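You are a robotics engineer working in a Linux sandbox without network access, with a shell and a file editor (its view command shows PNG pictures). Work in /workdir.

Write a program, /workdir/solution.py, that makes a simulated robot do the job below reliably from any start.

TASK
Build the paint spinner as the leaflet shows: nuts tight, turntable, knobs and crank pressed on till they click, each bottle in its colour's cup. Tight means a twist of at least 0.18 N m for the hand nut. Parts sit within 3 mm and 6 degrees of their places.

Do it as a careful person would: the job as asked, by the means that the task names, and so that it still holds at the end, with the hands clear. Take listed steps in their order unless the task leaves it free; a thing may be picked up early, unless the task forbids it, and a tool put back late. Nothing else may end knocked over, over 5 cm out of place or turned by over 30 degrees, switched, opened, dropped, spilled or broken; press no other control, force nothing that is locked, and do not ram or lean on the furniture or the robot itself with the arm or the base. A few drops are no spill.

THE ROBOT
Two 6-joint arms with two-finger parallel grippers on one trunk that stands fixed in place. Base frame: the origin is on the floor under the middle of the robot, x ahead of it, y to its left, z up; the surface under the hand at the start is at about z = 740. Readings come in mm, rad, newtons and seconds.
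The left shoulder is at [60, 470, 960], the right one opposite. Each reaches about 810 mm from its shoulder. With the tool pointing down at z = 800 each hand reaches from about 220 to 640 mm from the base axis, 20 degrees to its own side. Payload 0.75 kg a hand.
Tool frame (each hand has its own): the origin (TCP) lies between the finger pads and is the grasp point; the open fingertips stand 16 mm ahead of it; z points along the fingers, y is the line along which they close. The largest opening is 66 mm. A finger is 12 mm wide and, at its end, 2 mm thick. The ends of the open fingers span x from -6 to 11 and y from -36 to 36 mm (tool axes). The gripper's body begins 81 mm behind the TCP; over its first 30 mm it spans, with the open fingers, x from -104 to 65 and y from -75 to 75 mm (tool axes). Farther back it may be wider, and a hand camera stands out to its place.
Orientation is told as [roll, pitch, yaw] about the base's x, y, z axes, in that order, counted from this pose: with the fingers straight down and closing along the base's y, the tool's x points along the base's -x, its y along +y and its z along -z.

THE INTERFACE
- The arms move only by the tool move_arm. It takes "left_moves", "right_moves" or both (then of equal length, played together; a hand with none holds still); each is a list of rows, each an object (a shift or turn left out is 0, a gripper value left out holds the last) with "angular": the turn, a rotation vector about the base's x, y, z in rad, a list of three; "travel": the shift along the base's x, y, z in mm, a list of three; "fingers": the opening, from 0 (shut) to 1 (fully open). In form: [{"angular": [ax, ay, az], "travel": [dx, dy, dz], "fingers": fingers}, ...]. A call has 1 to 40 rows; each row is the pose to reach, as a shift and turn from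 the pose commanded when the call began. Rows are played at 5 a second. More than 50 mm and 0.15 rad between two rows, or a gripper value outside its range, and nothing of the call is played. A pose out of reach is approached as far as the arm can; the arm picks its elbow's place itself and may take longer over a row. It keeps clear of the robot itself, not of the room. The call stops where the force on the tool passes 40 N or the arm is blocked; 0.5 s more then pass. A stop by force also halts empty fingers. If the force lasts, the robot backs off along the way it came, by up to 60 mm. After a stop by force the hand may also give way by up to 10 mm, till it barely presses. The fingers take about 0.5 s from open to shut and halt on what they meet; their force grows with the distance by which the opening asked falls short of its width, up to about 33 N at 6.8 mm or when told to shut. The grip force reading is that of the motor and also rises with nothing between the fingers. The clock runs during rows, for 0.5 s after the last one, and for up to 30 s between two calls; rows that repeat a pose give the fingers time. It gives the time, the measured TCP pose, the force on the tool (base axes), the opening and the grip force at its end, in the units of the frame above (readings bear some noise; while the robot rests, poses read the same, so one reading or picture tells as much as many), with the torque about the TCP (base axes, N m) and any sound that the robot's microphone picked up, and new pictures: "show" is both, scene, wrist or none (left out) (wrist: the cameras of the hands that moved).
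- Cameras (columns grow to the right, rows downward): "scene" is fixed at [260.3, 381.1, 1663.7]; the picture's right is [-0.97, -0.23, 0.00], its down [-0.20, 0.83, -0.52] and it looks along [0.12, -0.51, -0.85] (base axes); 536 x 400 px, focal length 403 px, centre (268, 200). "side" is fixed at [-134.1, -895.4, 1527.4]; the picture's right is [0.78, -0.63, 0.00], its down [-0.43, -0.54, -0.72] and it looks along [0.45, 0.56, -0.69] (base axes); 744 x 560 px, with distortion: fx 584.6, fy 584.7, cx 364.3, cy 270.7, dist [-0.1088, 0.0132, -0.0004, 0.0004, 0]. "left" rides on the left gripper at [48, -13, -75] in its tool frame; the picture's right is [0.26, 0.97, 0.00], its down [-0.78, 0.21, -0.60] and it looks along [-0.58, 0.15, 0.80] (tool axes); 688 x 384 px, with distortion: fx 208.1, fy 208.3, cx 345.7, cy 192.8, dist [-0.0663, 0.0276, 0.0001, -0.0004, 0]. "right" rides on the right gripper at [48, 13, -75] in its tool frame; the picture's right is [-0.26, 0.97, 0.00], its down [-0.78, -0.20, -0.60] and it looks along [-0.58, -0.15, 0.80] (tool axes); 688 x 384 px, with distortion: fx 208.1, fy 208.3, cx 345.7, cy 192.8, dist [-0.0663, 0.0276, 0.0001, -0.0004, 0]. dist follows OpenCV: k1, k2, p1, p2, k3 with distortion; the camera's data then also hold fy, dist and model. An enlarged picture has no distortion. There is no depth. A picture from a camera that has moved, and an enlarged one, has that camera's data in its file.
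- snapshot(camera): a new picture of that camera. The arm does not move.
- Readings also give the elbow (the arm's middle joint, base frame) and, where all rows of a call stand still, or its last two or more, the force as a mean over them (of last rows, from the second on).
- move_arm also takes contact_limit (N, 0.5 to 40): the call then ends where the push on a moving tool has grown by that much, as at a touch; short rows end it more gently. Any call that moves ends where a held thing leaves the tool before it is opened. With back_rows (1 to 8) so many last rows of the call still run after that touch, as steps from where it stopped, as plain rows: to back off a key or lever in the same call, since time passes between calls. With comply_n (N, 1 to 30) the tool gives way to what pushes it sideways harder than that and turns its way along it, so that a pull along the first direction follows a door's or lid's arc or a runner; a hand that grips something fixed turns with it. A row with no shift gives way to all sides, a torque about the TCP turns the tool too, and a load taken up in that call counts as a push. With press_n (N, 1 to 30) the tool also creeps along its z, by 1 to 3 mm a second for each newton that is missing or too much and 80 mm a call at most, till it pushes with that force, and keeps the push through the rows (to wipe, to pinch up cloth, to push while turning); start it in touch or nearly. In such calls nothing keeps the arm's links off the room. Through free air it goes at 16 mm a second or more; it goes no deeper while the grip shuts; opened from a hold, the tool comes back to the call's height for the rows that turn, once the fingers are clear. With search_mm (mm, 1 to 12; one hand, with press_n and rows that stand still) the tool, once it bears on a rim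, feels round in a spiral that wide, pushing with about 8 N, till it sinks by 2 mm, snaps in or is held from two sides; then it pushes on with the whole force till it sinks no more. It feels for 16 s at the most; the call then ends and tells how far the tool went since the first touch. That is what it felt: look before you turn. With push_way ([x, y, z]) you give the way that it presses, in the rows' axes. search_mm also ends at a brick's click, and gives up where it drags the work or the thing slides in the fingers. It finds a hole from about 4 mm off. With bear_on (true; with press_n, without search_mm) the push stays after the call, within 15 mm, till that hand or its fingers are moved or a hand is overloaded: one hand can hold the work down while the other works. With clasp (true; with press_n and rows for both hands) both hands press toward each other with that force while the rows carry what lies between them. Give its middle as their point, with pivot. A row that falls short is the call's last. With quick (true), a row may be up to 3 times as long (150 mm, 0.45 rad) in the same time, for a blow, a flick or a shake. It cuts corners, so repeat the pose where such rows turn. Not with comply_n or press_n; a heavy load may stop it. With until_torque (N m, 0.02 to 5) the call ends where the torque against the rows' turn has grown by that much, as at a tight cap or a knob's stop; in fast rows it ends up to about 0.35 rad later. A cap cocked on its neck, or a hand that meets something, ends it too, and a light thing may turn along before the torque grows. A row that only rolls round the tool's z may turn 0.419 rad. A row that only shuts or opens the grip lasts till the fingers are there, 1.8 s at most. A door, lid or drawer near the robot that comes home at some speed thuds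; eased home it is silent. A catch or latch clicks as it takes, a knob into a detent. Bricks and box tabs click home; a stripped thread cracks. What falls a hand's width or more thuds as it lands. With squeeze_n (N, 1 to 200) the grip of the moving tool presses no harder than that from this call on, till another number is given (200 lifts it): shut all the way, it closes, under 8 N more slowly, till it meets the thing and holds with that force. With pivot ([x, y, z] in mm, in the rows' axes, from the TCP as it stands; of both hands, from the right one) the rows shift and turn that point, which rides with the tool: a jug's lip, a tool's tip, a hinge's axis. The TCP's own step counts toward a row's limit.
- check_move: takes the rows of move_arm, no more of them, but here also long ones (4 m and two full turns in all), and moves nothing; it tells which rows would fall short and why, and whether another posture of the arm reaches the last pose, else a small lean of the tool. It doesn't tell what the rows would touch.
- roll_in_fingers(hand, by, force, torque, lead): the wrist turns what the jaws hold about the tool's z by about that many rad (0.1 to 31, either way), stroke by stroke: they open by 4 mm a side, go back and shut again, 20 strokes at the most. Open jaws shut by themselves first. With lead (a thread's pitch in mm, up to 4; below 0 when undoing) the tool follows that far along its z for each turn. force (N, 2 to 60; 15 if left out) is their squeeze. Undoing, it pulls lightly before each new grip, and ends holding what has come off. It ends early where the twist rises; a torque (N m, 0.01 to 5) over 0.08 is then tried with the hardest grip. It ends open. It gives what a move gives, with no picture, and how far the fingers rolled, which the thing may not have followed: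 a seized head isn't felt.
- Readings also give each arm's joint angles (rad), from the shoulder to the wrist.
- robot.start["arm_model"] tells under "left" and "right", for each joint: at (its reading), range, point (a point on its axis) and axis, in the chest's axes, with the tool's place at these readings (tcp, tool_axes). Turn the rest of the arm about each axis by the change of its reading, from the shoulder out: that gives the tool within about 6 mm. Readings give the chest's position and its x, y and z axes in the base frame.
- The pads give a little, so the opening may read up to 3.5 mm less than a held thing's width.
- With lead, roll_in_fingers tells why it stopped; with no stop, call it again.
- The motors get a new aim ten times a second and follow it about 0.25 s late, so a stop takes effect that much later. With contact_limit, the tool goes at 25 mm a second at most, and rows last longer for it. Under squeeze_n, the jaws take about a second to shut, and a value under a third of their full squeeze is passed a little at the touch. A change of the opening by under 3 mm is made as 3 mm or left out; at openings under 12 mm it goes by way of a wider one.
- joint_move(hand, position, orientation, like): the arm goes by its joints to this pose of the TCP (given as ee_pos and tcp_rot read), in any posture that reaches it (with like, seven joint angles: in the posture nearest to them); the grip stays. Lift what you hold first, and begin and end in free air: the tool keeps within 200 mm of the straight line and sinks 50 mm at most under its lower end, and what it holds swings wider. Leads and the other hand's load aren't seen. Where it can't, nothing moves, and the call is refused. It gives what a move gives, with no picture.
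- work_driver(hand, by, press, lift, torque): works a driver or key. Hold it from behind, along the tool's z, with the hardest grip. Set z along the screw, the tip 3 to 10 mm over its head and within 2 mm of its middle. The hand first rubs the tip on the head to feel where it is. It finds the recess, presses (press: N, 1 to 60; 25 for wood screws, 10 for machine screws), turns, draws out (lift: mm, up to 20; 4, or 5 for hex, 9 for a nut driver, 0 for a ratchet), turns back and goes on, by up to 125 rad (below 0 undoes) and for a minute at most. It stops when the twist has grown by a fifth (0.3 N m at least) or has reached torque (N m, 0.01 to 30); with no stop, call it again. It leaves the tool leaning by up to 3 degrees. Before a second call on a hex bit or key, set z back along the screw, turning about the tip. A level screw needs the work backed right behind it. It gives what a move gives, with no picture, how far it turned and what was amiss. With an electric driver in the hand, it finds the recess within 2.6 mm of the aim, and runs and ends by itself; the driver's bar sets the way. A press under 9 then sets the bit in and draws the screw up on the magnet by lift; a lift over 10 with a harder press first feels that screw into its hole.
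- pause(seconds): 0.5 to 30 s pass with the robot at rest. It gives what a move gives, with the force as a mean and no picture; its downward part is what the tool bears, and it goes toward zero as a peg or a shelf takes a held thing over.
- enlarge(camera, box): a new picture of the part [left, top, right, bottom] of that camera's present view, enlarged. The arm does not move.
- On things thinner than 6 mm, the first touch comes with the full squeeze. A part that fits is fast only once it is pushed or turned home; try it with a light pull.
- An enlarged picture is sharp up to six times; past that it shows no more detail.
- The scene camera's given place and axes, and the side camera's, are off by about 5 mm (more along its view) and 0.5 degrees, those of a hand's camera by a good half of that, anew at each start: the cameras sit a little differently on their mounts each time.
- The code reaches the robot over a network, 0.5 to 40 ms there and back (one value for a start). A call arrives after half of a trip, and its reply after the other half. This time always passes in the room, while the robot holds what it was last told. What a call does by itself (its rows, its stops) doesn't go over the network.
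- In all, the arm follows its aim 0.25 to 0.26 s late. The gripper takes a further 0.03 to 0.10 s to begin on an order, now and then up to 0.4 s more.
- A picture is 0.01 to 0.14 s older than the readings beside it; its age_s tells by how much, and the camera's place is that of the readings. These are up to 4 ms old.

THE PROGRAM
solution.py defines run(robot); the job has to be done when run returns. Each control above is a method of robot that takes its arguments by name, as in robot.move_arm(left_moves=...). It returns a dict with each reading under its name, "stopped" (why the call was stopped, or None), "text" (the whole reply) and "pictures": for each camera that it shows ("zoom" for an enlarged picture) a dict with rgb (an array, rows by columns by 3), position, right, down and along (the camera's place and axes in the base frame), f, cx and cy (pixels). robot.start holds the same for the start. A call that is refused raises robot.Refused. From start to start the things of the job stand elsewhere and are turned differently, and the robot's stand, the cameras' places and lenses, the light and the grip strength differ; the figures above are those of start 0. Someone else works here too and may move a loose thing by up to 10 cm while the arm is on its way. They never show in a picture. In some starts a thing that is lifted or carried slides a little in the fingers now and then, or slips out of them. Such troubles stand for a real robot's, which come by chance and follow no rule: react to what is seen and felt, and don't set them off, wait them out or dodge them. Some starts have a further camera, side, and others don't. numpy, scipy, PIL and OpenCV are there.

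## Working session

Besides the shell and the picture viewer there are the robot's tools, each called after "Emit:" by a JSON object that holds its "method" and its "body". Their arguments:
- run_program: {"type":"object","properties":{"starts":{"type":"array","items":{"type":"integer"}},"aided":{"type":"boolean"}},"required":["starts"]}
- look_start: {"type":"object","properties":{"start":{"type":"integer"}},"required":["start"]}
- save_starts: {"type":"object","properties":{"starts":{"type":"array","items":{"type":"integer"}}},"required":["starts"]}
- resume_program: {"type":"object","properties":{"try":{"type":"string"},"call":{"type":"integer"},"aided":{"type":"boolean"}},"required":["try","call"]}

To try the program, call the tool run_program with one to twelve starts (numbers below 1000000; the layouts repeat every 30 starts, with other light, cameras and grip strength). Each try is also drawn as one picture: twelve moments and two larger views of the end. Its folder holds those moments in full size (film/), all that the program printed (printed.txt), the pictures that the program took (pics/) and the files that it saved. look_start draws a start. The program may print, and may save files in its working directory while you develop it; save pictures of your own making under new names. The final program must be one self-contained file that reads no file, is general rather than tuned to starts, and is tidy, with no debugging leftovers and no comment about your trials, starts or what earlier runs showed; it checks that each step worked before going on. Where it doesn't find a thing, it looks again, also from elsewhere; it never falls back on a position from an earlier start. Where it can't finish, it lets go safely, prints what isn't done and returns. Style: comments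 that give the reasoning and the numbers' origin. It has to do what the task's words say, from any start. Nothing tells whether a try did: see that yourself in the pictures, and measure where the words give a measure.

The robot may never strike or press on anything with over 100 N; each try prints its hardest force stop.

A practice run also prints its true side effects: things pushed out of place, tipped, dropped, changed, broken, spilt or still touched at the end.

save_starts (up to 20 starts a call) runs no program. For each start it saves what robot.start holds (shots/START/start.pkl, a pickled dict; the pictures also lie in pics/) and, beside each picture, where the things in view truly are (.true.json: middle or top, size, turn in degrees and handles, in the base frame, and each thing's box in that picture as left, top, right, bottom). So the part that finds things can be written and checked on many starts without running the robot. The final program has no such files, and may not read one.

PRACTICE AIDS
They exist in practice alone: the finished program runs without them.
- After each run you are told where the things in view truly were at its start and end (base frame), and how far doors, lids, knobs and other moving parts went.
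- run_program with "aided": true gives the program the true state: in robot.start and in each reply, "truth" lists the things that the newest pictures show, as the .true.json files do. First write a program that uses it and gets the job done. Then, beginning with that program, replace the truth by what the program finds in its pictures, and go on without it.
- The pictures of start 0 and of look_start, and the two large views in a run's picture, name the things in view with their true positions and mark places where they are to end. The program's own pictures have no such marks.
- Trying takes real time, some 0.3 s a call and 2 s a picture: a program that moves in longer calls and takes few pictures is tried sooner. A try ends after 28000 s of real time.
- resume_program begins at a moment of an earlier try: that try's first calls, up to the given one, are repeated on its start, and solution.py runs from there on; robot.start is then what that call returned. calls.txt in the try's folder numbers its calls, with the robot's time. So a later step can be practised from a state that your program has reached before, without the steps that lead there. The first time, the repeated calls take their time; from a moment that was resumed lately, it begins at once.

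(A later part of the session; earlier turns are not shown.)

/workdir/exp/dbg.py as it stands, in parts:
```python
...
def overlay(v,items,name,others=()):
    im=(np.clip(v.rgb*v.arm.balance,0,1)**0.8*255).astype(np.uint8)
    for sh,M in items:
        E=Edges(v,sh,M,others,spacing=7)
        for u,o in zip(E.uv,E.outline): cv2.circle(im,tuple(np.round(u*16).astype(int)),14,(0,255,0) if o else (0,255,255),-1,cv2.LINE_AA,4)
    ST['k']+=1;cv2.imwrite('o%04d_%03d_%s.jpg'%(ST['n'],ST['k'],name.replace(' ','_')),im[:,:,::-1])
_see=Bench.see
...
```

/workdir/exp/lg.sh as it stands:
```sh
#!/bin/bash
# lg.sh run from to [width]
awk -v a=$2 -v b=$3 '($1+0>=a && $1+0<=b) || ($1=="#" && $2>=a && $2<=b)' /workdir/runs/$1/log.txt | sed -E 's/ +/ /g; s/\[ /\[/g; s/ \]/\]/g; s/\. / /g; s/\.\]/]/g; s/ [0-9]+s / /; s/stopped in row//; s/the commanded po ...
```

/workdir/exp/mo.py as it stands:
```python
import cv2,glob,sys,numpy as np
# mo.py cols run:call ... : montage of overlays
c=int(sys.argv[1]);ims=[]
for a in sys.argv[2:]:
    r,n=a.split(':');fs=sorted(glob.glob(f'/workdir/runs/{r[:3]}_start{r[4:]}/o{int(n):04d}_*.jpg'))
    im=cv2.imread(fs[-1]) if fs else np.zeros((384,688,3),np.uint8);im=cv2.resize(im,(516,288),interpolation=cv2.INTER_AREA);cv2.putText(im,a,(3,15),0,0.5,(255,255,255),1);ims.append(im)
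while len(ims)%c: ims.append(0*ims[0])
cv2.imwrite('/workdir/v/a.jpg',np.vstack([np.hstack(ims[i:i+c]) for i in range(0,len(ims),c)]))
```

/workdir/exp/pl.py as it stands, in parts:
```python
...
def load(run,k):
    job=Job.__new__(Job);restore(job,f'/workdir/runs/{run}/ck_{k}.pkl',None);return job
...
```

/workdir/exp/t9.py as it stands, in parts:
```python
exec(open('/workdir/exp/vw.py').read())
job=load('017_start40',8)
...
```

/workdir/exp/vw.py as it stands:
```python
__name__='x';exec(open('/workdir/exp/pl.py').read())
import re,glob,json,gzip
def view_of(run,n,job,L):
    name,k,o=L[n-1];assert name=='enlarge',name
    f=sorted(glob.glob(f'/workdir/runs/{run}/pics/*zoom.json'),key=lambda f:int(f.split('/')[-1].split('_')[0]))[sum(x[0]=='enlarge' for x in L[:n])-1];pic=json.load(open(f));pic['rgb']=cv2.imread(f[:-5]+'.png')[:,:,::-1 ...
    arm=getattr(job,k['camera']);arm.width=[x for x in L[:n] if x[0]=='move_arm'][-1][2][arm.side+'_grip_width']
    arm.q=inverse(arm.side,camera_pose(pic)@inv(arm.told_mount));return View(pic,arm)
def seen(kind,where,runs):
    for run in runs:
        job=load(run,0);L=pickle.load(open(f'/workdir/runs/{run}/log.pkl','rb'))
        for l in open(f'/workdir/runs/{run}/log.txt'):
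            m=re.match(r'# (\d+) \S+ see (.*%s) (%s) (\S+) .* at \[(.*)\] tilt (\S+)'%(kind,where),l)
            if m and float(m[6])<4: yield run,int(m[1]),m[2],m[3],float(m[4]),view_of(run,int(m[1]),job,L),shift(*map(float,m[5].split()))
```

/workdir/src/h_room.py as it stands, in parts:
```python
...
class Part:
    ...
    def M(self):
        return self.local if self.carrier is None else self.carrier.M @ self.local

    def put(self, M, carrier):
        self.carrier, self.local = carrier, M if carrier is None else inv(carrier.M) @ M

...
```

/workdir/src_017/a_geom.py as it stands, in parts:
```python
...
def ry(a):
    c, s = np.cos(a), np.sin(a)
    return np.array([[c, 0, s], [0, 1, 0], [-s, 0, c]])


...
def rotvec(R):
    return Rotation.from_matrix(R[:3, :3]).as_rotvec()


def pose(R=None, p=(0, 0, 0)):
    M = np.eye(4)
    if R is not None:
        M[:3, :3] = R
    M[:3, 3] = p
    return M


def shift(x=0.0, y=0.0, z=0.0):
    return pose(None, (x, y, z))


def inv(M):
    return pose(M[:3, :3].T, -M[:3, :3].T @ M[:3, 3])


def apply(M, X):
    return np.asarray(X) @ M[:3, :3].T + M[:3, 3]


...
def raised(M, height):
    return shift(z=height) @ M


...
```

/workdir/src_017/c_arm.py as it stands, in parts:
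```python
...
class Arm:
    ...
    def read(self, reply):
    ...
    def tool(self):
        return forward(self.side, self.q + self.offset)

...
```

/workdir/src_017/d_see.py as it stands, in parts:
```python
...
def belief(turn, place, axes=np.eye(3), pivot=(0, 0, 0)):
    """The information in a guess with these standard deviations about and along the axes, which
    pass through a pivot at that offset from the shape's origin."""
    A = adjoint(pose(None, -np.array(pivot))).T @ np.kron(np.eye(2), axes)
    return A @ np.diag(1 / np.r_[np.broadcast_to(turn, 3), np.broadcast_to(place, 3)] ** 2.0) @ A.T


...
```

```bash
cd /workdir; exp/lg.sh 017_start46 783 850 170 90 | grep -v "approach<\|sink<" | head -60; exp/lg.sh 017_start46 1031 1300 150 400 | grep "^#" | head -60
```

```text
# 783 see base tighten 0.90 d [0.09 -0.04 -0.1] [0.12 -0.17 -0.17]
# 783 CHECKPOINT 8
784 r travel<park r14 [-8.6 -2.3 254.8] p[494.2 -458.4 1105.1] F[-6 0 -3] M[-0.01 -0.12 0.02] w37.1 g0 
785 r swing_to<travel r11 [-236.8 -125.1 -0.1] p[263.3 -579.7 1107.4] F[2 -1 2] M[0.02 0.1 -0.01] w37.1 g0 
786 l swing_to<travel r21 [236.2 -495.4 -20.3] p[506.1 85.1 1084.9] F[-1 3 -2] M[-0.05 -0.04 -0.01] w66.1 g0 
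787 l travel<look_from_above r10 [25.4 -25.7 -199.9] p[531.4 58.5 887.3] F[1 -2 2] M[0.03 0.11 0.01] w66.1 g0 
# 788 see guard inspect 0.99 d [0.05 0.05 0] [0.22 0.48 0.29] at [585.23 40.3 746.62] tilt 0.16
# 788 plan guard 1.57 right 0.11 40.93 [-72.02 5.37 35.63] None
789 l travel<park r12 [-32.2 32.2 221.9] p[502.2 88 1086.6] F[-2 1 -3] M[-0.07 -0.07 -0.03] w66.1 g0 
790 l swing_to<travel r21 [-233.2 487.8 -4.6] p[263.8 580.8 1101.6] F[3 1 3] M[-0.03 0.11 0.04] w66.1 g0 
791 r swing_to<travel r23 [223.7 610.9 -15.2] p[484.9 21.5 1091.6] F[-4 -4 -3] M[-0.1 0.02 0] w15.0 g0 
792 r travel<grasp r15 [21 29.6 -272.1] p[508.1 47 820.1] F[-5 -5 1] M[-0.06 0.06 0.09] w15.0 g0 
# 793 see guard grasp 0.98 d [-0.02 0.15 -0.02] [0.18 0.93 0.22] at [585.36 41.23 746.86] tilt 0.05
798 r grasp<take r8 [4.5 -1.7 -25.9] p[511.3 47.9 779.6] F[-5 -4 2] M[-0.07 0.05 0.07] w15.0 g0 
799 r fingers<grasp r1 [0 0 0] p[511.9 49.4 780.6] F[-5 -5 2] M[0.06 -0.01 -0.06] w5.2 g33 
800 r take<fetch r5 [1.6 3.1 32.6] p[509.6 47.5 781.9] F[5 6 -4] M[0.09 0.01 -0.03] w4.9 g33 
801 r take<fetch r3 [-0.2 -0.9 22.2] p[508.3 46.7 799.7] F[0 1 -3] M[0.09 0.03 -0.02] w4.9 g33 
# 802 see guard check_load 0.91 d [0.22 -0.76 -0.44] [-3.92 2.25 1.62] at [577.48 40.55 766.41] tilt 1.00
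803 r travel<bring_over r6 [0.7 -3.2 107.8] p[511.6 49 905.7] F[1 1 -3] M[0.09 0.06 -0.02] w4.9 g33 
804 r swing_to<travel r16 [-105.5 -296.6 -28.8] p[407.1 -239.1 907.1] F[5 2 -2] M[-0.09 -0.06 0] w4.9 g33 
# 806 mishap lost sight of the base
# 807 see guard check_load 0.95 d [0.04 0 0.07] [-0.14 0.16 0.12] at [444.61 -180.25 873.98] tilt 0.24
808 r travel<look_from_above r9 [-1.7 0.1 177.9] p[410 -238.7 1084] F[1 -0 -2] M[-0.08 -0.04 -0.04] w4.9 g32 
809 r swing_to<travel r15 [-12.6 -132.6 -7.9] p[392.1 -367.6 1078.2] F[4 2 2] M[-0.03 0.1 -0.03] w4.9 g33 
# 810 see base find_base_again 0.54 d [0 0.07 0.19] [0.99 0.9 -0.14]
811 r swing_to<travel r15 [15.6 134.6 -12.2] p[408.4 -239.1 1077.6] F[-5 -2 -2] M[-0.05 -0.06 -0.06] w4.9 g33 
812 r travel<bring_over r9 [-3.4 -1.8 -179] p[408 -239 902.5] F[1 -0 1] M[-0.06 0.13 0] w4.5 g33 
# 814 mishap lost sight of the base
# 815 see guard check_load 0.88 d [0.89 1.23 1.35] [-2.17 1.9 -0.26] at [443.07 -178.19 868.28] tilt 1.67
816 r swing_to<travel r15 [37.1 -448.5 7.3] p[441.2 -687.5 901.6] F[-5 3 -1] M[-0.09 -0.01 -0.03] w4.5 g33 
817 r travel<set_down r5 [-2 0.7 -100.2] p[440 -688.3 808.1] F[3 -2 0] M[0.06 0.05 0] w0.0 g24  5 (right hand): the held thing left the tool;  
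# 817 mishap  5 (right hand): the held thing left the tool; 
818 r fingers<back_off r1 [0 0 0] p[440 -688.3 808.1] F[3 -2 -0] M[0.05 0.03 -0.02] w5.9 g0 
819 r back_off<recover r8 [-1.4 -6.2 47.4] p[435.7 -690.7 841.8] F[1 -0 -2] M[-0.1 -0.08 0.02] w5.9 g0 
820 r travel<look_from_above r12 [-15.5 16.6 228.8] p[435.9 -691.9 970.9] F[1 0 -2] M[-0.05 -0.06 -0.01] w5.9 g0 right hand out of reach, approached as far as the arm can
821 r swing_to<travel r19 [-44.5 319.1 97.6] p[391.7 -365.7 1079.2] F[4 1 3] M[0.02 0.1 0.01] w65.8 g0 
# 822 see base find_base_again 0.93 d [0.02 0.01 -0.05] [-0.22 0.39 0.13]
823 r swing_to<travel r11 [68.5 -268.8 -4.2] p[458.1 -636.3 1080.9] F[-3 2 -2] M[0 0.01 0] w65.8 g0 
824 r travel<look_from_above r9 [1.2 4.1 -181.5] p[458.9 -636.1 903.2] F[0 -1 2] M[0.06 0.08 -0.01] w65.8 g0 
# 825 see guard inspect 0.97 d [-0.97 0.07 0.01] [11.28 8.65 0.85] at [500.46 -629.76 746.85] tilt 0.38
# 825 plan guard 0.00 right 0.20 9.50 [-14.06 71.02 36.96] None
826 r swing_to<travel r6 [-1.5 -61.1 2.8] p[458.1 -695.2 903] F[-3 2 0] M[-0.09 -0.07 0.03] w15.0 g0 
827 r travel<grasp r5 [-1.7 2.8 -88.2] p[457.3 -696.6 818.8] F[0 -1 1] M[0.05 0.08 0.04] w15.0 g0 
# 828 see guard grasp 0.95 d [-0.02 -0.11 0.12] [-0.23 -0.27 -0.6] at [500.24 -629.97 746.23] tilt 0.24
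833 r grasp<take r7 [3.4 4.7 -22] p[460.7 -691 782.9] F[0 -1 2] M[0.04 0.09 0.02] w15.0 g0 
834 r fingers<grasp r1 [0 0 0] p[461 -690.4 782.6] F[-1 0 4] M[-0.1 -0.13 -0.02] w2.1 g33 
835 r take<fetch r5 [7.7 -5.4 27.7] p[461.3 -690.6 788.3] F[-0 -0 -4] M[-0.07 -0.04 -0.04] w2.1 g33 
836 r take<fetch r3 [-1.1 0.1 22.1] p[461 -689.6 809.9] F[-1 0 -4] M[-0.08 -0.05 -0.04] w2.1 g33 
# 837 see guard check_load 0.86 d [-0.24 -0.13 5.28] [-7.95 2.46 0.67] at [492 -625.8 774.13] tilt 0.25
838 r travel<bring_over r5 [-4.3 0.8 94.6] p[461.8 -688 904.2] F[1 0 -3] M[-0.09 -0.04 -0.04] w2.1 g33 
839 r swing_to<travel r8 [-104.1 54.3 -11] p[362.3 -635.2 906.5] F[4 -2 -2] M[0.04 0.08 0.01] w2.1 g33 
840 r swing_to<travel r12 [47.5 326.5 -6.5] p[406.1 -309.2 908.1] F[-4 -2 -1] M[0.01 -0.06 0] w2.1 g33 
841 r swing_to<travel r8 [112.3 54.2 1.7] p[517.6 -256.9 905.7] F[-4 -3 -2] M[0 -0.08 -0.01] w2.1 g33 
# 843 see base see_host 0.91 d [0.19 -0.1 -0.07] [-0.07 -1.03 -0.44]
# 843 see bridge see_rider 0.91 d [0.03 -0.04 0.01] [0.14 0.25 0.18] at [500.01 -323.15 782.75] tilt 0.23
# 844 see guard check_load 0.96 d [0.03 0.1 -0.02] [0.02 0.03 -0.16] at [502.18 -188.07 869.79] tilt 0.26
845 r swing_to<travel r6 [-0.8 -93.3 14.1] p[517.3 -348.1 905.4] F[5 1 -1] M[-0.08 0.07 -0.01] w2.1 g33 
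846 r travel<bring_over r3 [-1.7 0.7 -59.7] p[518.3 -348.2 865.2] F[1 1 1] M[-0.1 0.05 0.01] w2.1 g33 
# 847 see guard check_load 0.96 d [-0.17 -0.75 -0.04] [0.4 0.64 -5.11] at [503.85 -278.71 824.1] tilt 1.17
# 1031 seen on seat 0.79 [0 0.47 -1.05] [-0.08 -0.1 -2.65] [0.79]
# 1031 CHECKPOINT 13
# 1035 see grip inspect 0.79 d [-0.07 -0.09 0.95] [-0.61 0.77 0.28] at [460.19 -820.89 749.05] tilt 93.30
# 1038 see grip tell_ends 0.76 d [0.26 0.35 0.24] [0.17 -0.24 0.09] at [460.41 -821.2 748.45] tilt 89.51
# 1038 ends (np.float64(27.4), np.float32(0.4118472))
# 1038 plan grip 4.50 right 90.49 90.00 [-10 -0.04 22] None
# 1041 see grip grasp 0.80 d [-0.04 -0.05 -0.23] [-0.61 0.55 0.78] at [437.95 -804.11 749.41] tilt 90.42
# 1049 see grip check_load 0.78 d [-0.01 -0.01 -0.02] [-0.32 -1.86 0.82] at [436.93 -804.93 779.28] tilt 90.37
# 1049 ends None
# 1054 see base see_host 0.92 d [-0.31 -0.59 -0.08] [1.18 -0.27 -2.24]
# 1054 see crank see_rider 0.73 d [0.01 0.04 1.88] [-0.49 0.18 -0.25] at [497.81 -397.91 797.14] tilt 0.18
# 1055 see grip check_load 0.87 d [0.04 -0.01 -0] [-0.06 -0.23 -0.05] at [494.72 -426.92 832.41] tilt 0.60
# 1055 ends None
# 1057 see grip check_load 0.89 d [0.04 0.01 0] [-0 0.01 0] at [495.01 -426.97 831.62] tilt 0.09
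# 1057 ends None
# 1058 over [-0.51 0.13 14.22] [-0.05 0.07 -0.09]
# 1059 pecked [-0.51 0.13 0] 10.42
# 1065 pecked [2.68 -1.33 0] 10.94
# 1070 pecked [4.23 0.75 0] 10.82
# 1074 pecked [1.52 -0.17 0] 10.15
# 1078 pecked [0.7 -1.89 0] 10.76
# 1082 pecked [0.58 1.1 0] 10.65
# 1087 pecked [0.03 -1.5 0] 10.96
# 1093 pecked [0.39 -1.36 0] 10.83
# 1097 pecked [-1.99 -1.27 0] 10.87
# 1100 pecked [-0.79 1.28 0] 11.09
# 1106 pecked [-1.35 -0.38 0] 10.84
# 1112 pecked [-1.14 -0.06 0] 10.62
# 1116 insert: won't go on
# 1117 mishap won't go on
# 1119 see grip check_load 0.86 d [-0.04 0.04 -0] [-0.01 -0.01 0.08] at [496.99 -424.97 856.22] tilt 0.61
# 1119 ends None
# 1122 see base find_base_again 0.88 d [0.05 0.51 0.34] [-0.98 1.01 2.48]
# 1126 see base see_host 0.92 d [-0.02 -0.54 -0.11] [1.49 -1.23 -2.39]
# 1126 see crank see_rider 0.76 d [-0.15 0.02 9.21] [-0.72 3.6 0.1] at [497.88 -394.53 797.3] tilt 0.28
# 1127 see grip check_load 0.86 d [-0.01 0.04 -0] [-0.01 -0.06 -0.06] at [497.12 -427.67 831.79] tilt 0.39
# 1127 ends None
# 1130 see grip check_load 0.88 d [-0.01 0.02 -0] [-0.02 -0.03 -0.02] at [501.59 -422.79 834.67] tilt 0.72
# 1130 ends None
# 1136 over [2.02 -0.71 18.1] [-0.29 -0.44 -0.34]
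# 1138 pecked [2.02 -0.71 0] 10.64
# 1144 pecked [2.04 -0.49 0] 10.72
# 1150 pecked [3.09 -1.46 0] 10.39
# 1154 pecked [0.45 -0.2 0] 10.57
# 1160 pecked [0.25 -0.64 0] 10.63
# 1164 pecked [-0.22 0.83 0] 10.28
# 1170 pecked [0.73 -1.31 0] 10.41
# 1176 pecked [-0.13 -0.67 0] 10.33
# 1182 pecked [-0.07 -1.12 0] 10.40
# 1188 pecked [-3.66 0.52 0] 10.44
# 1193 pecked [-1.63 -0.8 0] 10.65
# 1199 pecked [1.75 1.28 0] 10.51
# 1203 insert: won't go on
# 1204 mishap won't go on
# 1206 see grip check_load 0.67 d [-0.14 0.08 -0] [-0.13 -0.96 -0.1] at [500.69 -423.52 856.18] tilt 0.54
# 1206 ends None
# 1220 see base find_base_again 0.90 d [0.05 0.46 0.04] [-0.75 -2.23 2.31]
# 1223 see grip inspect 0.75 d [-0.67 0.67 -0.14] [-0.71 1.72 -1.86] at [294.29 -194.97 748.03] tilt 90.56
# 1226 see grip tell_ends 0.72 d [-0.14 0.14 -0.01] [0.07 -0.37 1.54] at [294.45 -195.2 749.18] tilt 90.27
# 1226 ends (np.float64(0.0), np.float32(0.14462574))
```

```bash
cd /workdir; grep -h " ends (" runs/01[5-7]_*/log.txt | sed -E 's/np.float(32|64)//g' | awk '{printf "%s:%s%.2f ", $2,$5, substr($6,2)}'; echo; grep -n "def hollowness" -A22 src/g_find.py; exp/lg.sh 017_start46 1226 1400 150 400 | grep "^#" | head -20; rm -f v/a.jpg; python3 exp/mo.py 2 017_46:1038 017_46:1226 017_46:806 017_46:1055
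```

```text
1286:((27.4),0.92 1298:((27.4),1.32 1304:((27.4),1.69 1307:((27.4),1.74 1024:((27.4),0.89 1034:((27.4),1.36 1040:((27.4),0.97 1042:((27.4),0.98 1384:((27.4),0.93 1420:((27.4),1.22 1430:((27.4),0.86 1436:((27.4),0.90 1439:((27.4),0.88 1242:((0.0),0.93 1059:((27.4),0.24 1070:((0.0),0.24 1081:((0.0),0.22 1092:((0.0),0.23 1103:((0.0),0.24 1114:((0.0),0.22 1125:((0.0),0.24 1136:((0.0),0.21 1405:((27.4),1.09 953:((27.4),0.92 974:((27.4),0.92 993:((27.4),0.94 1027:((27.4),0.98 1039:((27.4),1.14 1046:((27.4),1.26 1049:((27.4),1.14 1055:((27.4),1.14 1063:((27.4),1.60 1067:((27.4),1.39 1074:((27.4),1.54 1093:((27.4),1.00 1105:((27.4),1.17 1112:((27.4),1.27 1115:((27.4),1.16 1120:((27.4),1.15 1128:((27.4),1.28 1131:((27.4),1.14 1137:((27.4),1.12 1156:((27.4),0.98 1167:((27.4),1.14 1174:((27.4),1.25 1177:((27.4),1.13 1188:((27.4),1.16 1196:((27.4),1.26 1199:((27.4),1.14 989:((0.0),0.88 1178:((0.0),0.98 1211:((27.4),0.88 1321:((27.4),1.03 1331:((27.4),1.21 1336:((27.4),1.30 1339:((27.4),1.31 1139:((27.4),0.25 978:((27.4),0.17 999:((27.4),0.92 1009:((27.4),0.91 1015:((27.4),1.97 1017:((27.4),2.03 1069:((0.0),0.90 1078:((27.4),1.07 1084:((27.4),0.97 1087:((27.4),0.97 965:((0.0),0.07 944:((0.0),0.10 1092:((27.4),0.95 1101:((27.4),1.20 1107:((27.4),2.53 1110:((27.4),2.45 1188:((0.0),0.08 1198:((27.4),1.48 1203:((27.4),1.01 1206:((27.4),1.02 940:((27.4),1.01 952:((27.4),2.01 959:((27.4),1.95 962:((27.4),1.98 1069:((27.4),1.03 1000:((27.4),0.92 1010:((27.4),0.89 1016:((27.4),1.24 1019:((27.4),1.21 1038:((27.4),0.41 1226:((0.0),0.14 1369:((27.4),0.91 1378:((27.4),1.23 1387:((27.4),1.06 1389:((27.4),1.12 1104:((27.4),0.92 1114:((27.4),1.11 1121:((27.4),1.27 1124:((27.4),1.17 
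61:def hollowness(view, part):
62-    """Which end of the crank's grip a view shows (0 for its foot), and how dark that end's middle
63-    is beside its rim; None if it shows neither well."""
64-    eye, length = apply(inv(part.M), view.eye), 2 * part.shape.middle[2]
65-    end = UPWARD * length * (eye[2] > length / 2)
66-    uv = view.project(apply(part.M, end + np.multiply.outer((1.5, 2.8, 5.6, 6.2), SPINS[:, :3, 0])))
67-    if abs(unit(eye - end)[2]) < 0.5 or view.shows(uv).mean() < 0.7:
68-        return None
69-    middle, rim = np.median(sample(view.rgb, uv).reshape(2, -1), axis=1)
70-    return end[2], middle / rim
71-
72-
73-def views_of(views, X, size, count):
74-    """Those of the views that show a place best: all round it, large and from above."""
75-    ring = X + size / 2 * np.array([rz(a)[:, 0] for a in np.arange(8) * np.pi / 4] + [0 * UPWARD])
76-    worth = [view.shows(view.project(ring)).mean() ** 3 * view.scale(X) * unit(view.eye - X)[2] for view in views]
77-    return [views[k] for k in np.argsort(worth)[::-1][:count] if worth[k] > 0.3 * max(worth)]
78-
79-
80-def blobs(share, kind):
81-    """The middles of the patches on a colour's chart that have about the size of this kind."""
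82-    size, width = SHAPES[kind].size, np.ptp(SHAPES[kind].points[:, 1])
83-    mask = cv2.morphologyEx((share > 0.4).astype(np.uint8), cv2.MORPH_OPEN, np.ones((int(width / 6 / CELL) + 1,) * 2))
# 1226 see grip tell_ends 0.72 d [-0.14 0.14 -0.01] [0.07 -0.37 1.54] at [294.45 -195.2 749.18] tilt 90.27
# 1226 ends (np.float64(0.0), np.float32(0.14462574))
# 1226 plan grip 2.89 right 90.27 50.00 [-8.93 -0.02 29.8] None
# 1229 see grip grasp 0.78 d [0.06 -0.06 -0.01] [-0.37 0.3 -0.62] at [294.08 -194.91 748.56] tilt 90.18
# 1238 see grip check_load 0.81 d [0.04 -0.04 0.03] [-0.21 0.18 0.3] at [292.28 -196.01 777.08] tilt 90.49
# 1238 ends None
# 1244 see base see_host 0.77 d [0.01 -0.14 -0.17] [-0.44 1.9 -0.35]
# 1244 see crank see_rider 0.63 d [0.17 0.02 2.98] [-0.24 -0.19 -0.06] at [496.57 -395.13 799.07] tilt 0.21
# 1245 see grip check_load 0.93 d [-0.03 -0.05 0] [-0.01 -1.58 -1.74] at [554.99 -327.61 850.35] tilt 0.37
# 1245 ends None
# 1248 see grip check_load 0.82 d [0.02 -0.08 0] [0.12 -0.18 -0.07] at [501.9 -422.91 837.69] tilt 0.36
# 1248 ends None
# 1250 over [-0.56 -0.46 13.9] [-0.12 0.36 0.31]
# 1254 pecked [-0.56 -0.46 0] -1.70
# 1254 sunk -1.70 [0.57 -1.13]
# 1255 pressed [0.06 -0.41 13.87] 4
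# 1259 seen on seat 0.76 [-0.03 1.59 -1.27] [-0.18 0.35 0.04] [0.76]
# 1259 CHECKPOINT 14
# 1264 see red bottle inspect 0.97 d [0.08 0.25 -0.05] [-0.78 -0.54 -1.11] at [710.34 -688.98 740.52] tilt 0.63
# 1264 plan red bottle 1.41 right 0.33 30.00 [-4.1 0.55 50.16] None
```

View /workdir/v/a.jpg

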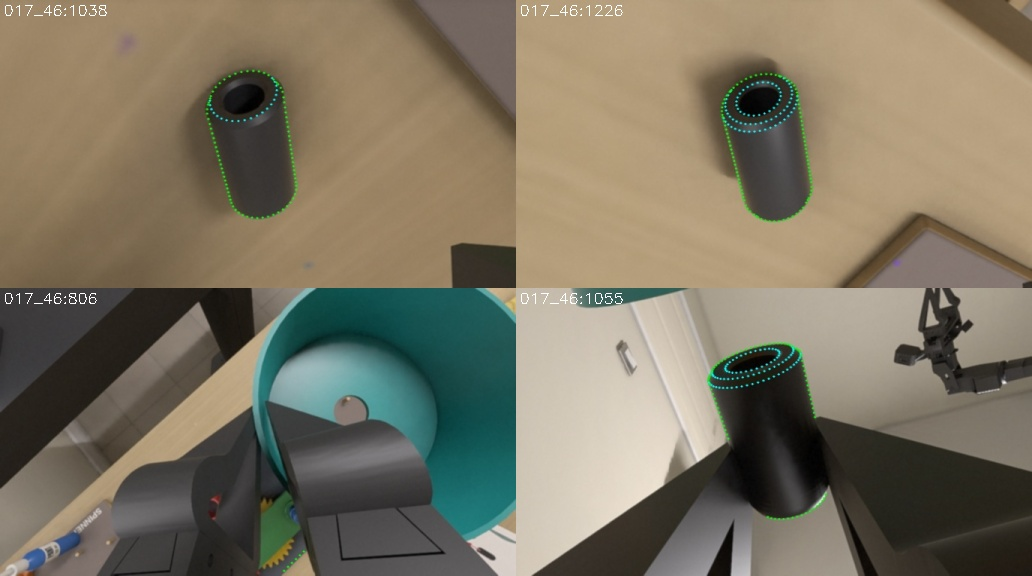

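```bash
cd /workdir; for r in runs/01[67]_*; do awk -v r=${r#runs/} '/ plan guard/{printf "%s lean %s %s ", r,$9,($NF=="None"?"seat":"stop"); f=1} f&&/fingers<grasp/{for(i=1;i<=NF;i++) if($i ~ /^w[0-9]/) print $i; f=0}' $r/log.txt; done | awk '$3>25' ; exp/lg.sh 017_start43 939 960 170 14 | grep -v approach; exp/lg.sh 017_start45 892 910 170 16| grep -v approach; exp/lg.sh 017_start45 1098 1200 170 200| grep "^#"; exp/lg.sh 017_start34 1062 1110 170 200| grep "^#"
```

```text
016_start32 lean 31.33 seat w4.0
016_start36 lean 40.93 seat w3.6
016_start37 lean 40.93 seat w2.6
016_start41 lean 50.66 stop w2.7
016_start48 lean 40.93 seat w4.9
016_start53 lean 31.33 seat w2.6
017_start34 lean 40.93 seat w4.1
017_start34 lean 40.93 seat w5.2
017_start38 lean 31.33 seat w3.0
017_start46 lean 40.93 seat w5.2
# 939 seen on seat 0.94 [0.38 -0.3 -0.3] [-0.19 -0.34 -0.05] [0.94 0.89 0.87 0.18]
# 939 CHECKPOINT 11
940 l travel<look_from_above r2 [0.6 -1.5 35.5] p[417.3 -36.9 897.3] F[1 -1 -3] M[-0.08 -0.06 -0.04] w9.0 g0 
941 l swing_to<travel r15 [-18 272.7 -20.9] p[401.2 231.3 897.6] F[3 -2 -1] M[0.09 0.07 -0.02] w65.8 g0 
942 l travel<look_from_above r3 [-1.7 0.8 -54.1] p[402.2 232.2 859.8] F[-0 -0 2] M[0.05 0.08 0.01] w65.8 g0 
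# 943 see knob inspect 0.97 d [-0.03 -0.28 0] [0.15 1 3.24] at [407.6 211.46 746.21] tilt 0.27
# 943 plan knob 1.27 left 0.08 30.00 [4.76 -4.51 22.86] None
944 l swing_to<travel r12 [11.9 -26.5 4.5] p[411.8 206.4 858.6] F[-5 4 0] M[-0.07 -0.07 -0.02] w38.9 g0 
945 l travel<grasp r3 [-2.1 1.5 -59] p[411.8 206.9 803.3] F[1 -0 2] M[0.07 0.09 0.01] w38.9 g0 
# 946 see knob grasp 0.99 d [0.07 -0.12 0.73] [2.59 -0.61 0.05] at [410.14 210.87 746.28] tilt 0.20
950 l grasp<take r8 [-2.5 -0.4 -25.3] p[414.9 206.3 771.1] F[1 0 1] M[0.06 0.14 0.04] w38.9 g0 
# 892 seen on seat 0.93 [-0.84 0.13 0.02] [0.13 -0.2 0] [0.93 0.88 0.87 0.36]
# 892 CHECKPOINT 11
893 r travel<look_from_above r2 [-0.8 0.1 30.2] p[509.7 -404.3 896.3] F[-1 0 -3] M[-0.03 -0.09 -0.05] w8.9 g0 
894 r swing_to<travel r11 [-130 272.7 0.9] p[383.4 -135.5 899] F[3 5 -1] M[-0.09 0.09 0.02] w65.5 g0 
895 r travel<look_from_above r3 [-1.8 -1 -55.7] p[383.5 -134.9 862.2] F[-0 1 2] M[-0.08 0.12 -0.01] w65.5 g0 
# 896 see knob inspect 0.95 d [-0.01 0.3 0.03] [-1.01 -0.97 -0.14] at [379.91 -117.64 746.45] tilt 0.41
# 896 plan knob 0.19 right 0.08 0.00 [0.25 0.97 22] None
897 r swing_to<travel r7 [-0.8 20.2 3.9] p[380.3 -116.5 860.9] F[-3 -5 0] M[0.06 -0.09 -0.01] w38.6 g0 
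898 r travel<grasp r3 [-2.3 -2 -62.6] p[379.4 -116.8 802.4] F[-1 1 2] M[-0.1 0.1 -0.03] w38.6 g0 
# 899 see knob grasp 0.98 d [0.11 0.01 0.67] [0.48 -0.22 0.4] at [380.37 -117.9 746.73] tilt 0.17
903 r grasp<take r7 [-1.2 1.9 -23.9] p[381.2 -116.8 769.8] F[0 -0 1] M[-0.09 0.11 0.03] w38.6 g0 
904 r fingers<grasp r1 [0 0 0] p[381.5 -116.1 769.6] F[0 -0 1] M[-0.07 0.08 -0.02] w0.0 g26 {'squeeze_n': 30} 
905 r fingers<grasp r1 [0 0 0] p[381.1 -115.8 769.5] F[0 0 2] M[-0.07 0.07 -0.02] w38.0 g0 
# 1098 seen on seat 0.63 [0.35 -0.16 0.26] [-0.1 0.09 0] [0.63]
# 1098 CHECKPOINT 16
# 1101 see blue bottle inspect 0.94 d [0.02 -0.14 0.02] [-1.12 -0.49 1.34] at [432.82 -718.99 748.4] tilt 0.58
# 1101 plan blue bottle 0.01 right 0.22 0.00 [0.83 -0.56 37] None
# 1104 see blue bottle grasp 0.92 d [-0.05 -0.16 5.1] [-0.43 0.21 -0.36] at [432.57 -718.85 746.85] tilt 0.34
# 1111 see blue bottle check_load 0.42 d [16.87 6.21 -2.78] [0.28 2.05 -18.81] at [432.13 -715.98 755.35] tilt 17.96
# 1118 see base see_host 0.74 d [0.01 0.14 -0.05] [-0.31 0.28 -0.45]
# 1119 see blue bottle check_load 0.39 d [0 0 0] [0 0 0] at [329.42 -269.92 778.84] tilt 0.66
# 1119 mishap can't be seen in the hand
# 1121 see blue bottle check_load 0.46 d [-1.22 0.48 0.16] [-0.78 0.05 0.98] at [328.06 -265.58 798.63] tilt 1.27
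# 1124 see base find_base_again 0.82 d [-0.3 -0.06 -0.04] [0.78 0.29 -0.1]
# 1128 see base see_host 0.75 d [0.25 0.03 -0.15] [-1.49 0.18 0.19]
# 1129 see blue bottle check_load 0.40 d [0.12 0.39 -0.01] [-0.37 0.1 0.13] at [330.71 -268.04 779.35] tilt 0.14
# 1132 see blue bottle check_load 0.43 d [0.36 -0.4 -0.02] [-0.13 0.34 0.49] at [319.7 -285.81 783.01] tilt 0.86
# 1138 over [-0.03 0.7 21.98] [0.18 -0.04 0.11]
# 1140 pecked [-0.03 0.7 0] 10.18
# 1140 sunk 10.18 [0.69 -0.09]
# 1141 see blue bottle check_load 0.35 d [0 0 0] [0 0 0] at [320.16 -286.34 760.28] tilt 0.43
# 1141 insert: can't be seen in the hand
# 1142 mishap can't be seen in the hand
# 1144 see blue bottle check_load 0.35 d [0 0 0] [0 0 0] at [319.85 -282.92 793.76] tilt 0.38
# 1159 see base find_base_again 0.88 d [-0.34 -0.04 0.13] [1.04 0.2 -0.2]
# 1164 see blue bottle inspect 0.91 d [-0.79 0.52 -0.08] [-2.37 1.07 -0.09] at [444.14 50.08 747.63] tilt 0.28
# 1164 plan blue bottle 0.73 right 0.07 20.00 [-1.74 1.77 43.74] None
# 1169 see blue bottle grasp 0.94 d [0.1 0.03 1.08] [1.31 -0.7 -0.96] at [445.59 49.27 745.83] tilt 0.07
# 1179 see blue bottle check_load 0.89 d [0.23 -0.09 -0.01] [-0.13 -0.45 0.55] at [444.61 47.81 772.33] tilt 0.43
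# 1184 see base see_host 0.82 d [0.16 0.31 0.1] [-1.56 0.92 0.15]
# 1185 see blue bottle check_load 0.73 d [0.35 0.33 -0] [-0.44 0.34 -0.04] at [330.25 -303.87 802.58] tilt 0.31
# 1188 see blue bottle check_load 0.62 d [0.03 -0.01 0] [0.09 -0.03 -0.03] at [318.96 -285.32 781.18] tilt 0.45
# 1193 over [1.37 1.33 21.58] [0.03 -0.59 -0.13]
# 1197 pecked [1.37 1.33 0] -0.79
# 1197 sunk -0.79 [0.36 0.3]
# 1200 seen on seat 0.72 [0.37 0.68 -0.07] [-0.14 -0.03 0.01] [0.72]
# 1062 seen on seat 0.73 [1.14 -0.18 0.45] [-0.18 -0.04 0.05] [0.73]
# 1062 CHECKPOINT 15
# 1065 see yellow bottle inspect 0.91 d [0.23 0.11 0.04] [-0.37 -0.64 -1.72] at [637.68 -460.01 741.96] tilt 0.67
# 1065 plan yellow bottle 0.03 right 0.18 0.00 [1 0.09 37] None
# 1068 see yellow bottle grasp 0.81 d [0.04 -0.11 2.96] [-0.35 0.16 -0.44] at [637.52 -459.82 740.05] tilt 0.25
# 1076 see yellow bottle check_load 0.34 d [0 0 0] [0 0 0] at [637.38 -460.14 768.23] tilt 0.15
# 1076 mishap can't be seen in the hand
# 1078 see yellow bottle check_load 0.36 d [0 0 0] [0 0 0] at [636.28 -460.35 787.8] tilt 0.16
# 1089 see base find_base_again 0.84 d [-0.07 -0.14 -0.03] [0.13 -0.3 -0.14]
# 1092 see yellow bottle inspect 0.89 d [-0.09 0.28 -0.03] [-0.29 0.29 -8.92] at [639.63 -459.19 742.66] tilt 0.79
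# 1092 plan yellow bottle 0.10 right 0.18 0.00 [0.35 -0.94 37] None
# 1095 see yellow bottle grasp 0.84 d [-0.05 0.11 -3.51] [0.43 0.63 -0.77] at [640.56 -458.53 739.41] tilt 0.17
# 1102 see yellow bottle check_load 0.82 d [0.05 -0.15 0.01] [-0.27 -0.29 -0.11] at [639.95 -459.06 766.65] tilt 0.22
# 1109 see base see_host 0.82 d [0.26 0.18 0.08] [-0.87 -0.01 -0.01]
# 1110 see yellow bottle check_load 0.70 d [-0.3 0.25 0] [-0.16 -0.24 -0.08] at [385.21 -238.01 824.93] tilt 0.43
```

```bash
cd /workdir; exp/lg.sh 017_start43 950 985 170 200 | grep "^#"; exp/lg.sh 017_start45 905 935 170 200| grep "^#"; for r in runs/01[67]_*; do awk -v r=${r#runs/0} '/ plan .* bottle/{s=sprintf("%s:%s tilt %d lean %d",r,$2,$9,$10); f=1} f&&/bottle check_load/{print s, $8; f=0}' $r/log.txt; done | sort -k5,5n -k6,6n | awk '{printf "%s/%s ",$5,$6}'; rm -f v/a.jpg; python3 exp/mo.py 2 017_45:1111 017_45:1119 017_34:1076 017_34:1102
```

```text
# 952 mishap wasn't between the fingers
# 959 see base find_base_again 0.90 d [-0.08 0.27 0.23] [0.26 -0.6 -1.47]
# 964 see knob inspect 0.00 d [0 0 0] [0 0 0] at [410.14 210.87 746.28] tilt 0.20
# 978 see knob inspect 0.98 d [1.99 0.25 0.22] [-2.22 1.51 2.92] at [486.29 169.86 746.85] tilt 0.35
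# 978 plan knob 1.23 left 0.11 30.00 [-0.56 4.79 23.86] None
# 981 see knob grasp 0.98 d [0.04 -0.06 0.36] [-0.35 -0.58 0.47] at [485.91 169.27 747.24] tilt 0.18
# 905 mishap wasn't between the fingers
# 910 see base find_base_again 0.92 d [-0.07 0.07 0.02] [0.8 0.92 -0.52]
# 913 see knob inspect 0.01 d [0 0 0] [0 0 0] at [380.37 -117.9 746.73] tilt 0.17
# 927 see knob inspect 0.95 d [-0.82 1.82 0.08] [-2.33 -3.3 1.6] at [455.32 -55.57 746.31] tilt 0.41
# 927 plan knob 0.19 right 0.08 0.00 [0.9 0.44 22] None
# 930 see knob grasp 0.95 d [0.08 -0.03 0.47] [-0.53 0.03 0.19] at [454.73 -55.6 746.47] tilt 0.16
0/0.34 0/0.42 0/0.71 0/0.73 0/0.74 0/0.74 0/0.75 0/0.75 0/0.75 0/0.77 0/0.78 0/0.78 0/0.79 0/0.79 0/0.80 0/0.80 0/0.81 0/0.82 0/0.82 0/0.83 0/0.83 0/0.83 0/0.83 0/0.83 0/0.84 0/0.85 0/0.89 0/0.90 10/0.67 10/0.76 10/0.77 10/0.79 10/0.80 10/0.82 10/0.87 20/0.68 20/0.74 20/0.76 20/0.76 20/0.78 20/0.78 20/0.79 20/0.82 20/0.85 20/0.87 20/0.89 30/0.59 30/0.67 30/0.71 30/0.78 30/0.80 30/0.90 30/0.92 40/0.27 40/0.61 40/0.66 40/0.67 40/0.68 40/0.69 40/0.69 40/0.71 40/0.72 40/0.73 40/0.76 50/0.61 50/0.73 50/0.77 50/0.85 120/0.84 130/0.80 
```

View /workdir/v/a.jpg

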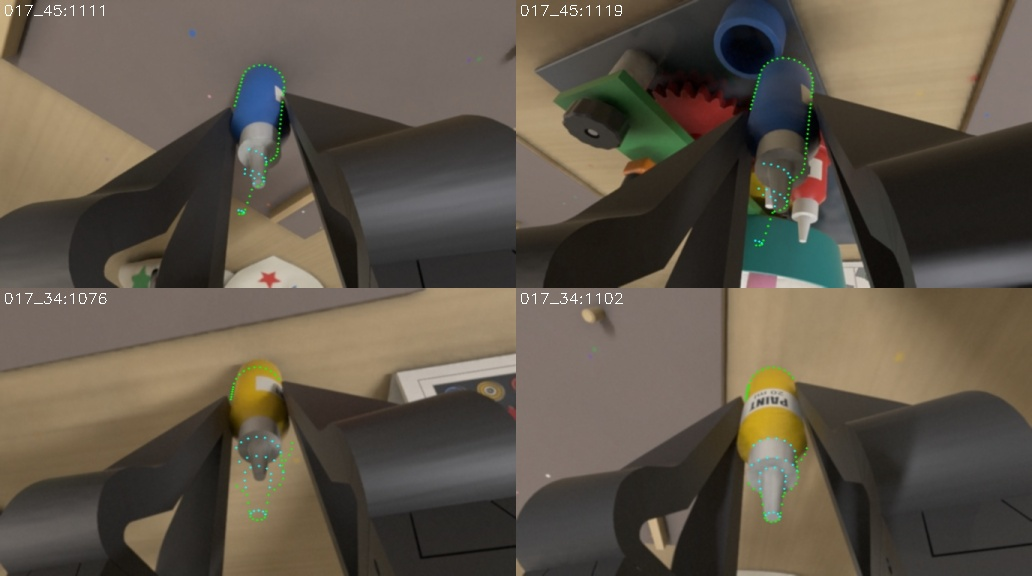

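```bash
cd /workdir; cat > exp/t10.py <<'EOF'
exec(open('/workdir/exp/vw.py').read())
import time
ims=[]
for run,n,kind,at in (('017_start34',1076,'yellow bottle',(637.38,-460.14,768.23)),('017_start45',1111,'blue bottle',(431.85,-718.03,774.16))):
    job=load(run,15);L=pickle.load(open(f'/workdir/runs/{run}/log.pkl','rb'))
    view=view_of(run,n,job,L);arm=view.arm;part=[p for p in job.parts if p.kind==kind][0];tool=arm.tool
    for slides in ((0,),(0,12)):
        part.put(shift(*at),arm);arm.load=part
        pads = tool[:3, :3], apply(tool, (0, 0, 8)) - part.M[:3, 3]
        prior = belief(0.03, (2.5, 1.5, 2), *pads)
        swung = [tool @ shift(z=9) @ pose(ry(a)) @ shift(z=-9) @ inv(tool)@raised(part.M,-s) for a in (-0.9, -0.6, -0.3,0, 0.3, 0.6, 0.9) for s in slides]
        t=time.time();m=_see(job,[view], part, prior, belief((0.1, 0.25, 0.1), (4, 1.5, 5), *pads), 0, 0, swung)
        d=inv(tool)@part.M@inv(shift(*at))@tool
        print(run,slides,m,np.degrees(rotvec(d[:3,:3])),(part.M[:3,3]-at),time.time()-t, 'pad on part',apply(inv(part.local),(0,0,9)))
        ST['n']=0;overlay(view,[(part.shape,part.M)],'t');ims.append(cv2.imread('/tmp/o0000_%03d_t.jpg'%ST['k'])[:,150:550])
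cv2.imwrite('/workdir/v/a.jpg',np.hstack(ims))
EOF
rm -f v/a.jpg; python3 exp/t10.py; exp/lg.sh 017_start45 1106 1112 170; exp/lg.sh 017_start34 1072 1076 170
```

```text
017_start34 (0,) 0.3300498319680476 [-1.79  3.84  0.13] [  0.37   0.8  -13.58] 0.28015708923339844 pad on part [-3.23  0.59 39.68]
017_start34 (0, 12) 0.6790686814561921 [-0.01  0.13  0.06] [  1.08   0.58 -15.17] 0.22492384910583496 pad on part [-1.27 -0.23 41.4 ]
017_start45 (0,) 0.40937210881140185 [-10.49  15.62   3.03] [  0.49   1.7  -20.66] 0.2695350646972656 pad on part [-4.21 12.59 43.89]
017_start45 (0, 12) 0.7886660130112884 [-0.03  0.14 -0.14] [  0.54   0.84 -17.21] 0.23889946937561035 pad on part [ 1.4  -0.24 42.37]
1106 r approach<grasp r5 [1.7 2.2 -8.6] p[433.7 -719.1 806.3] F[1 -1 1] M[0.06 0.15 -0.02] w35.9 g0 
1107 r grasp<take r7 [-0.1 0.3 -22.4] p[434.5 -718.6 782.5] F[1 -1 2] M[0.04 0.12 0.02] w35.9 g0 
1108 r fingers<grasp r1 [0 0 0] p[434.4 -718.2 781] F[1 -0 2] M[0.16 0.12 -0.04] w23.2 g10 
1109 r take<fetch r5 [7.7 -5 26.2] p[433 -717.3 786.1] F[-0 1 -3] M[-0.07 -0.08 0] w23.2 g9 
1110 r take<fetch r3 [-1 0.4 22] p[433.4 -717.5 808.2] F[0 -0 -4] M[-0.04 -0.1 0.02] w23.2 g9 
# 1111 see blue bottle check_load 0.42 d [16.87 6.21 -2.78] [0.28 2.05 -18.81] at [432.13 -715.98 755.35] tilt 17.96
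1112 r travel<bring_over r4 [-3 1.1 75.6] p[433.6 -718.6 884.6] F[-0 -0 -2] M[-0.03 -0.1 0.02] w23.2 g9 
1072 r grasp<take r3 [-3.6 0.1 -3.3] p[638.4 -459.3 776.1] F[-1 0 1] M[-0.01 -0.03 0.03] w36.3 g0 
1073 r fingers<grasp r1 [0 0 0] p[637.4 -459.5 775.3] F[1 0 1] M[-0.05 0.02 0] w22.9 g8 
1074 r take<fetch r5 [9.3 0.1 35.1] p[637.6 -459.7 781.3] F[-1 0 -3] M[0.03 -0.16 0.02] w22.9 g9 
1075 r take<fetch r3 [-1.2 0 22] p[637.6 -459.8 803.5] F[-2 1 -2] M[0.03 -0.15 0] w22.9 g9 
# 1076 see yellow bottle check_load 0.34 d [0 0 0] [0 0 0] at [637.38 -460.14 768.23] tilt 0.15
# 1076 mishap can't be seen in the hand
```

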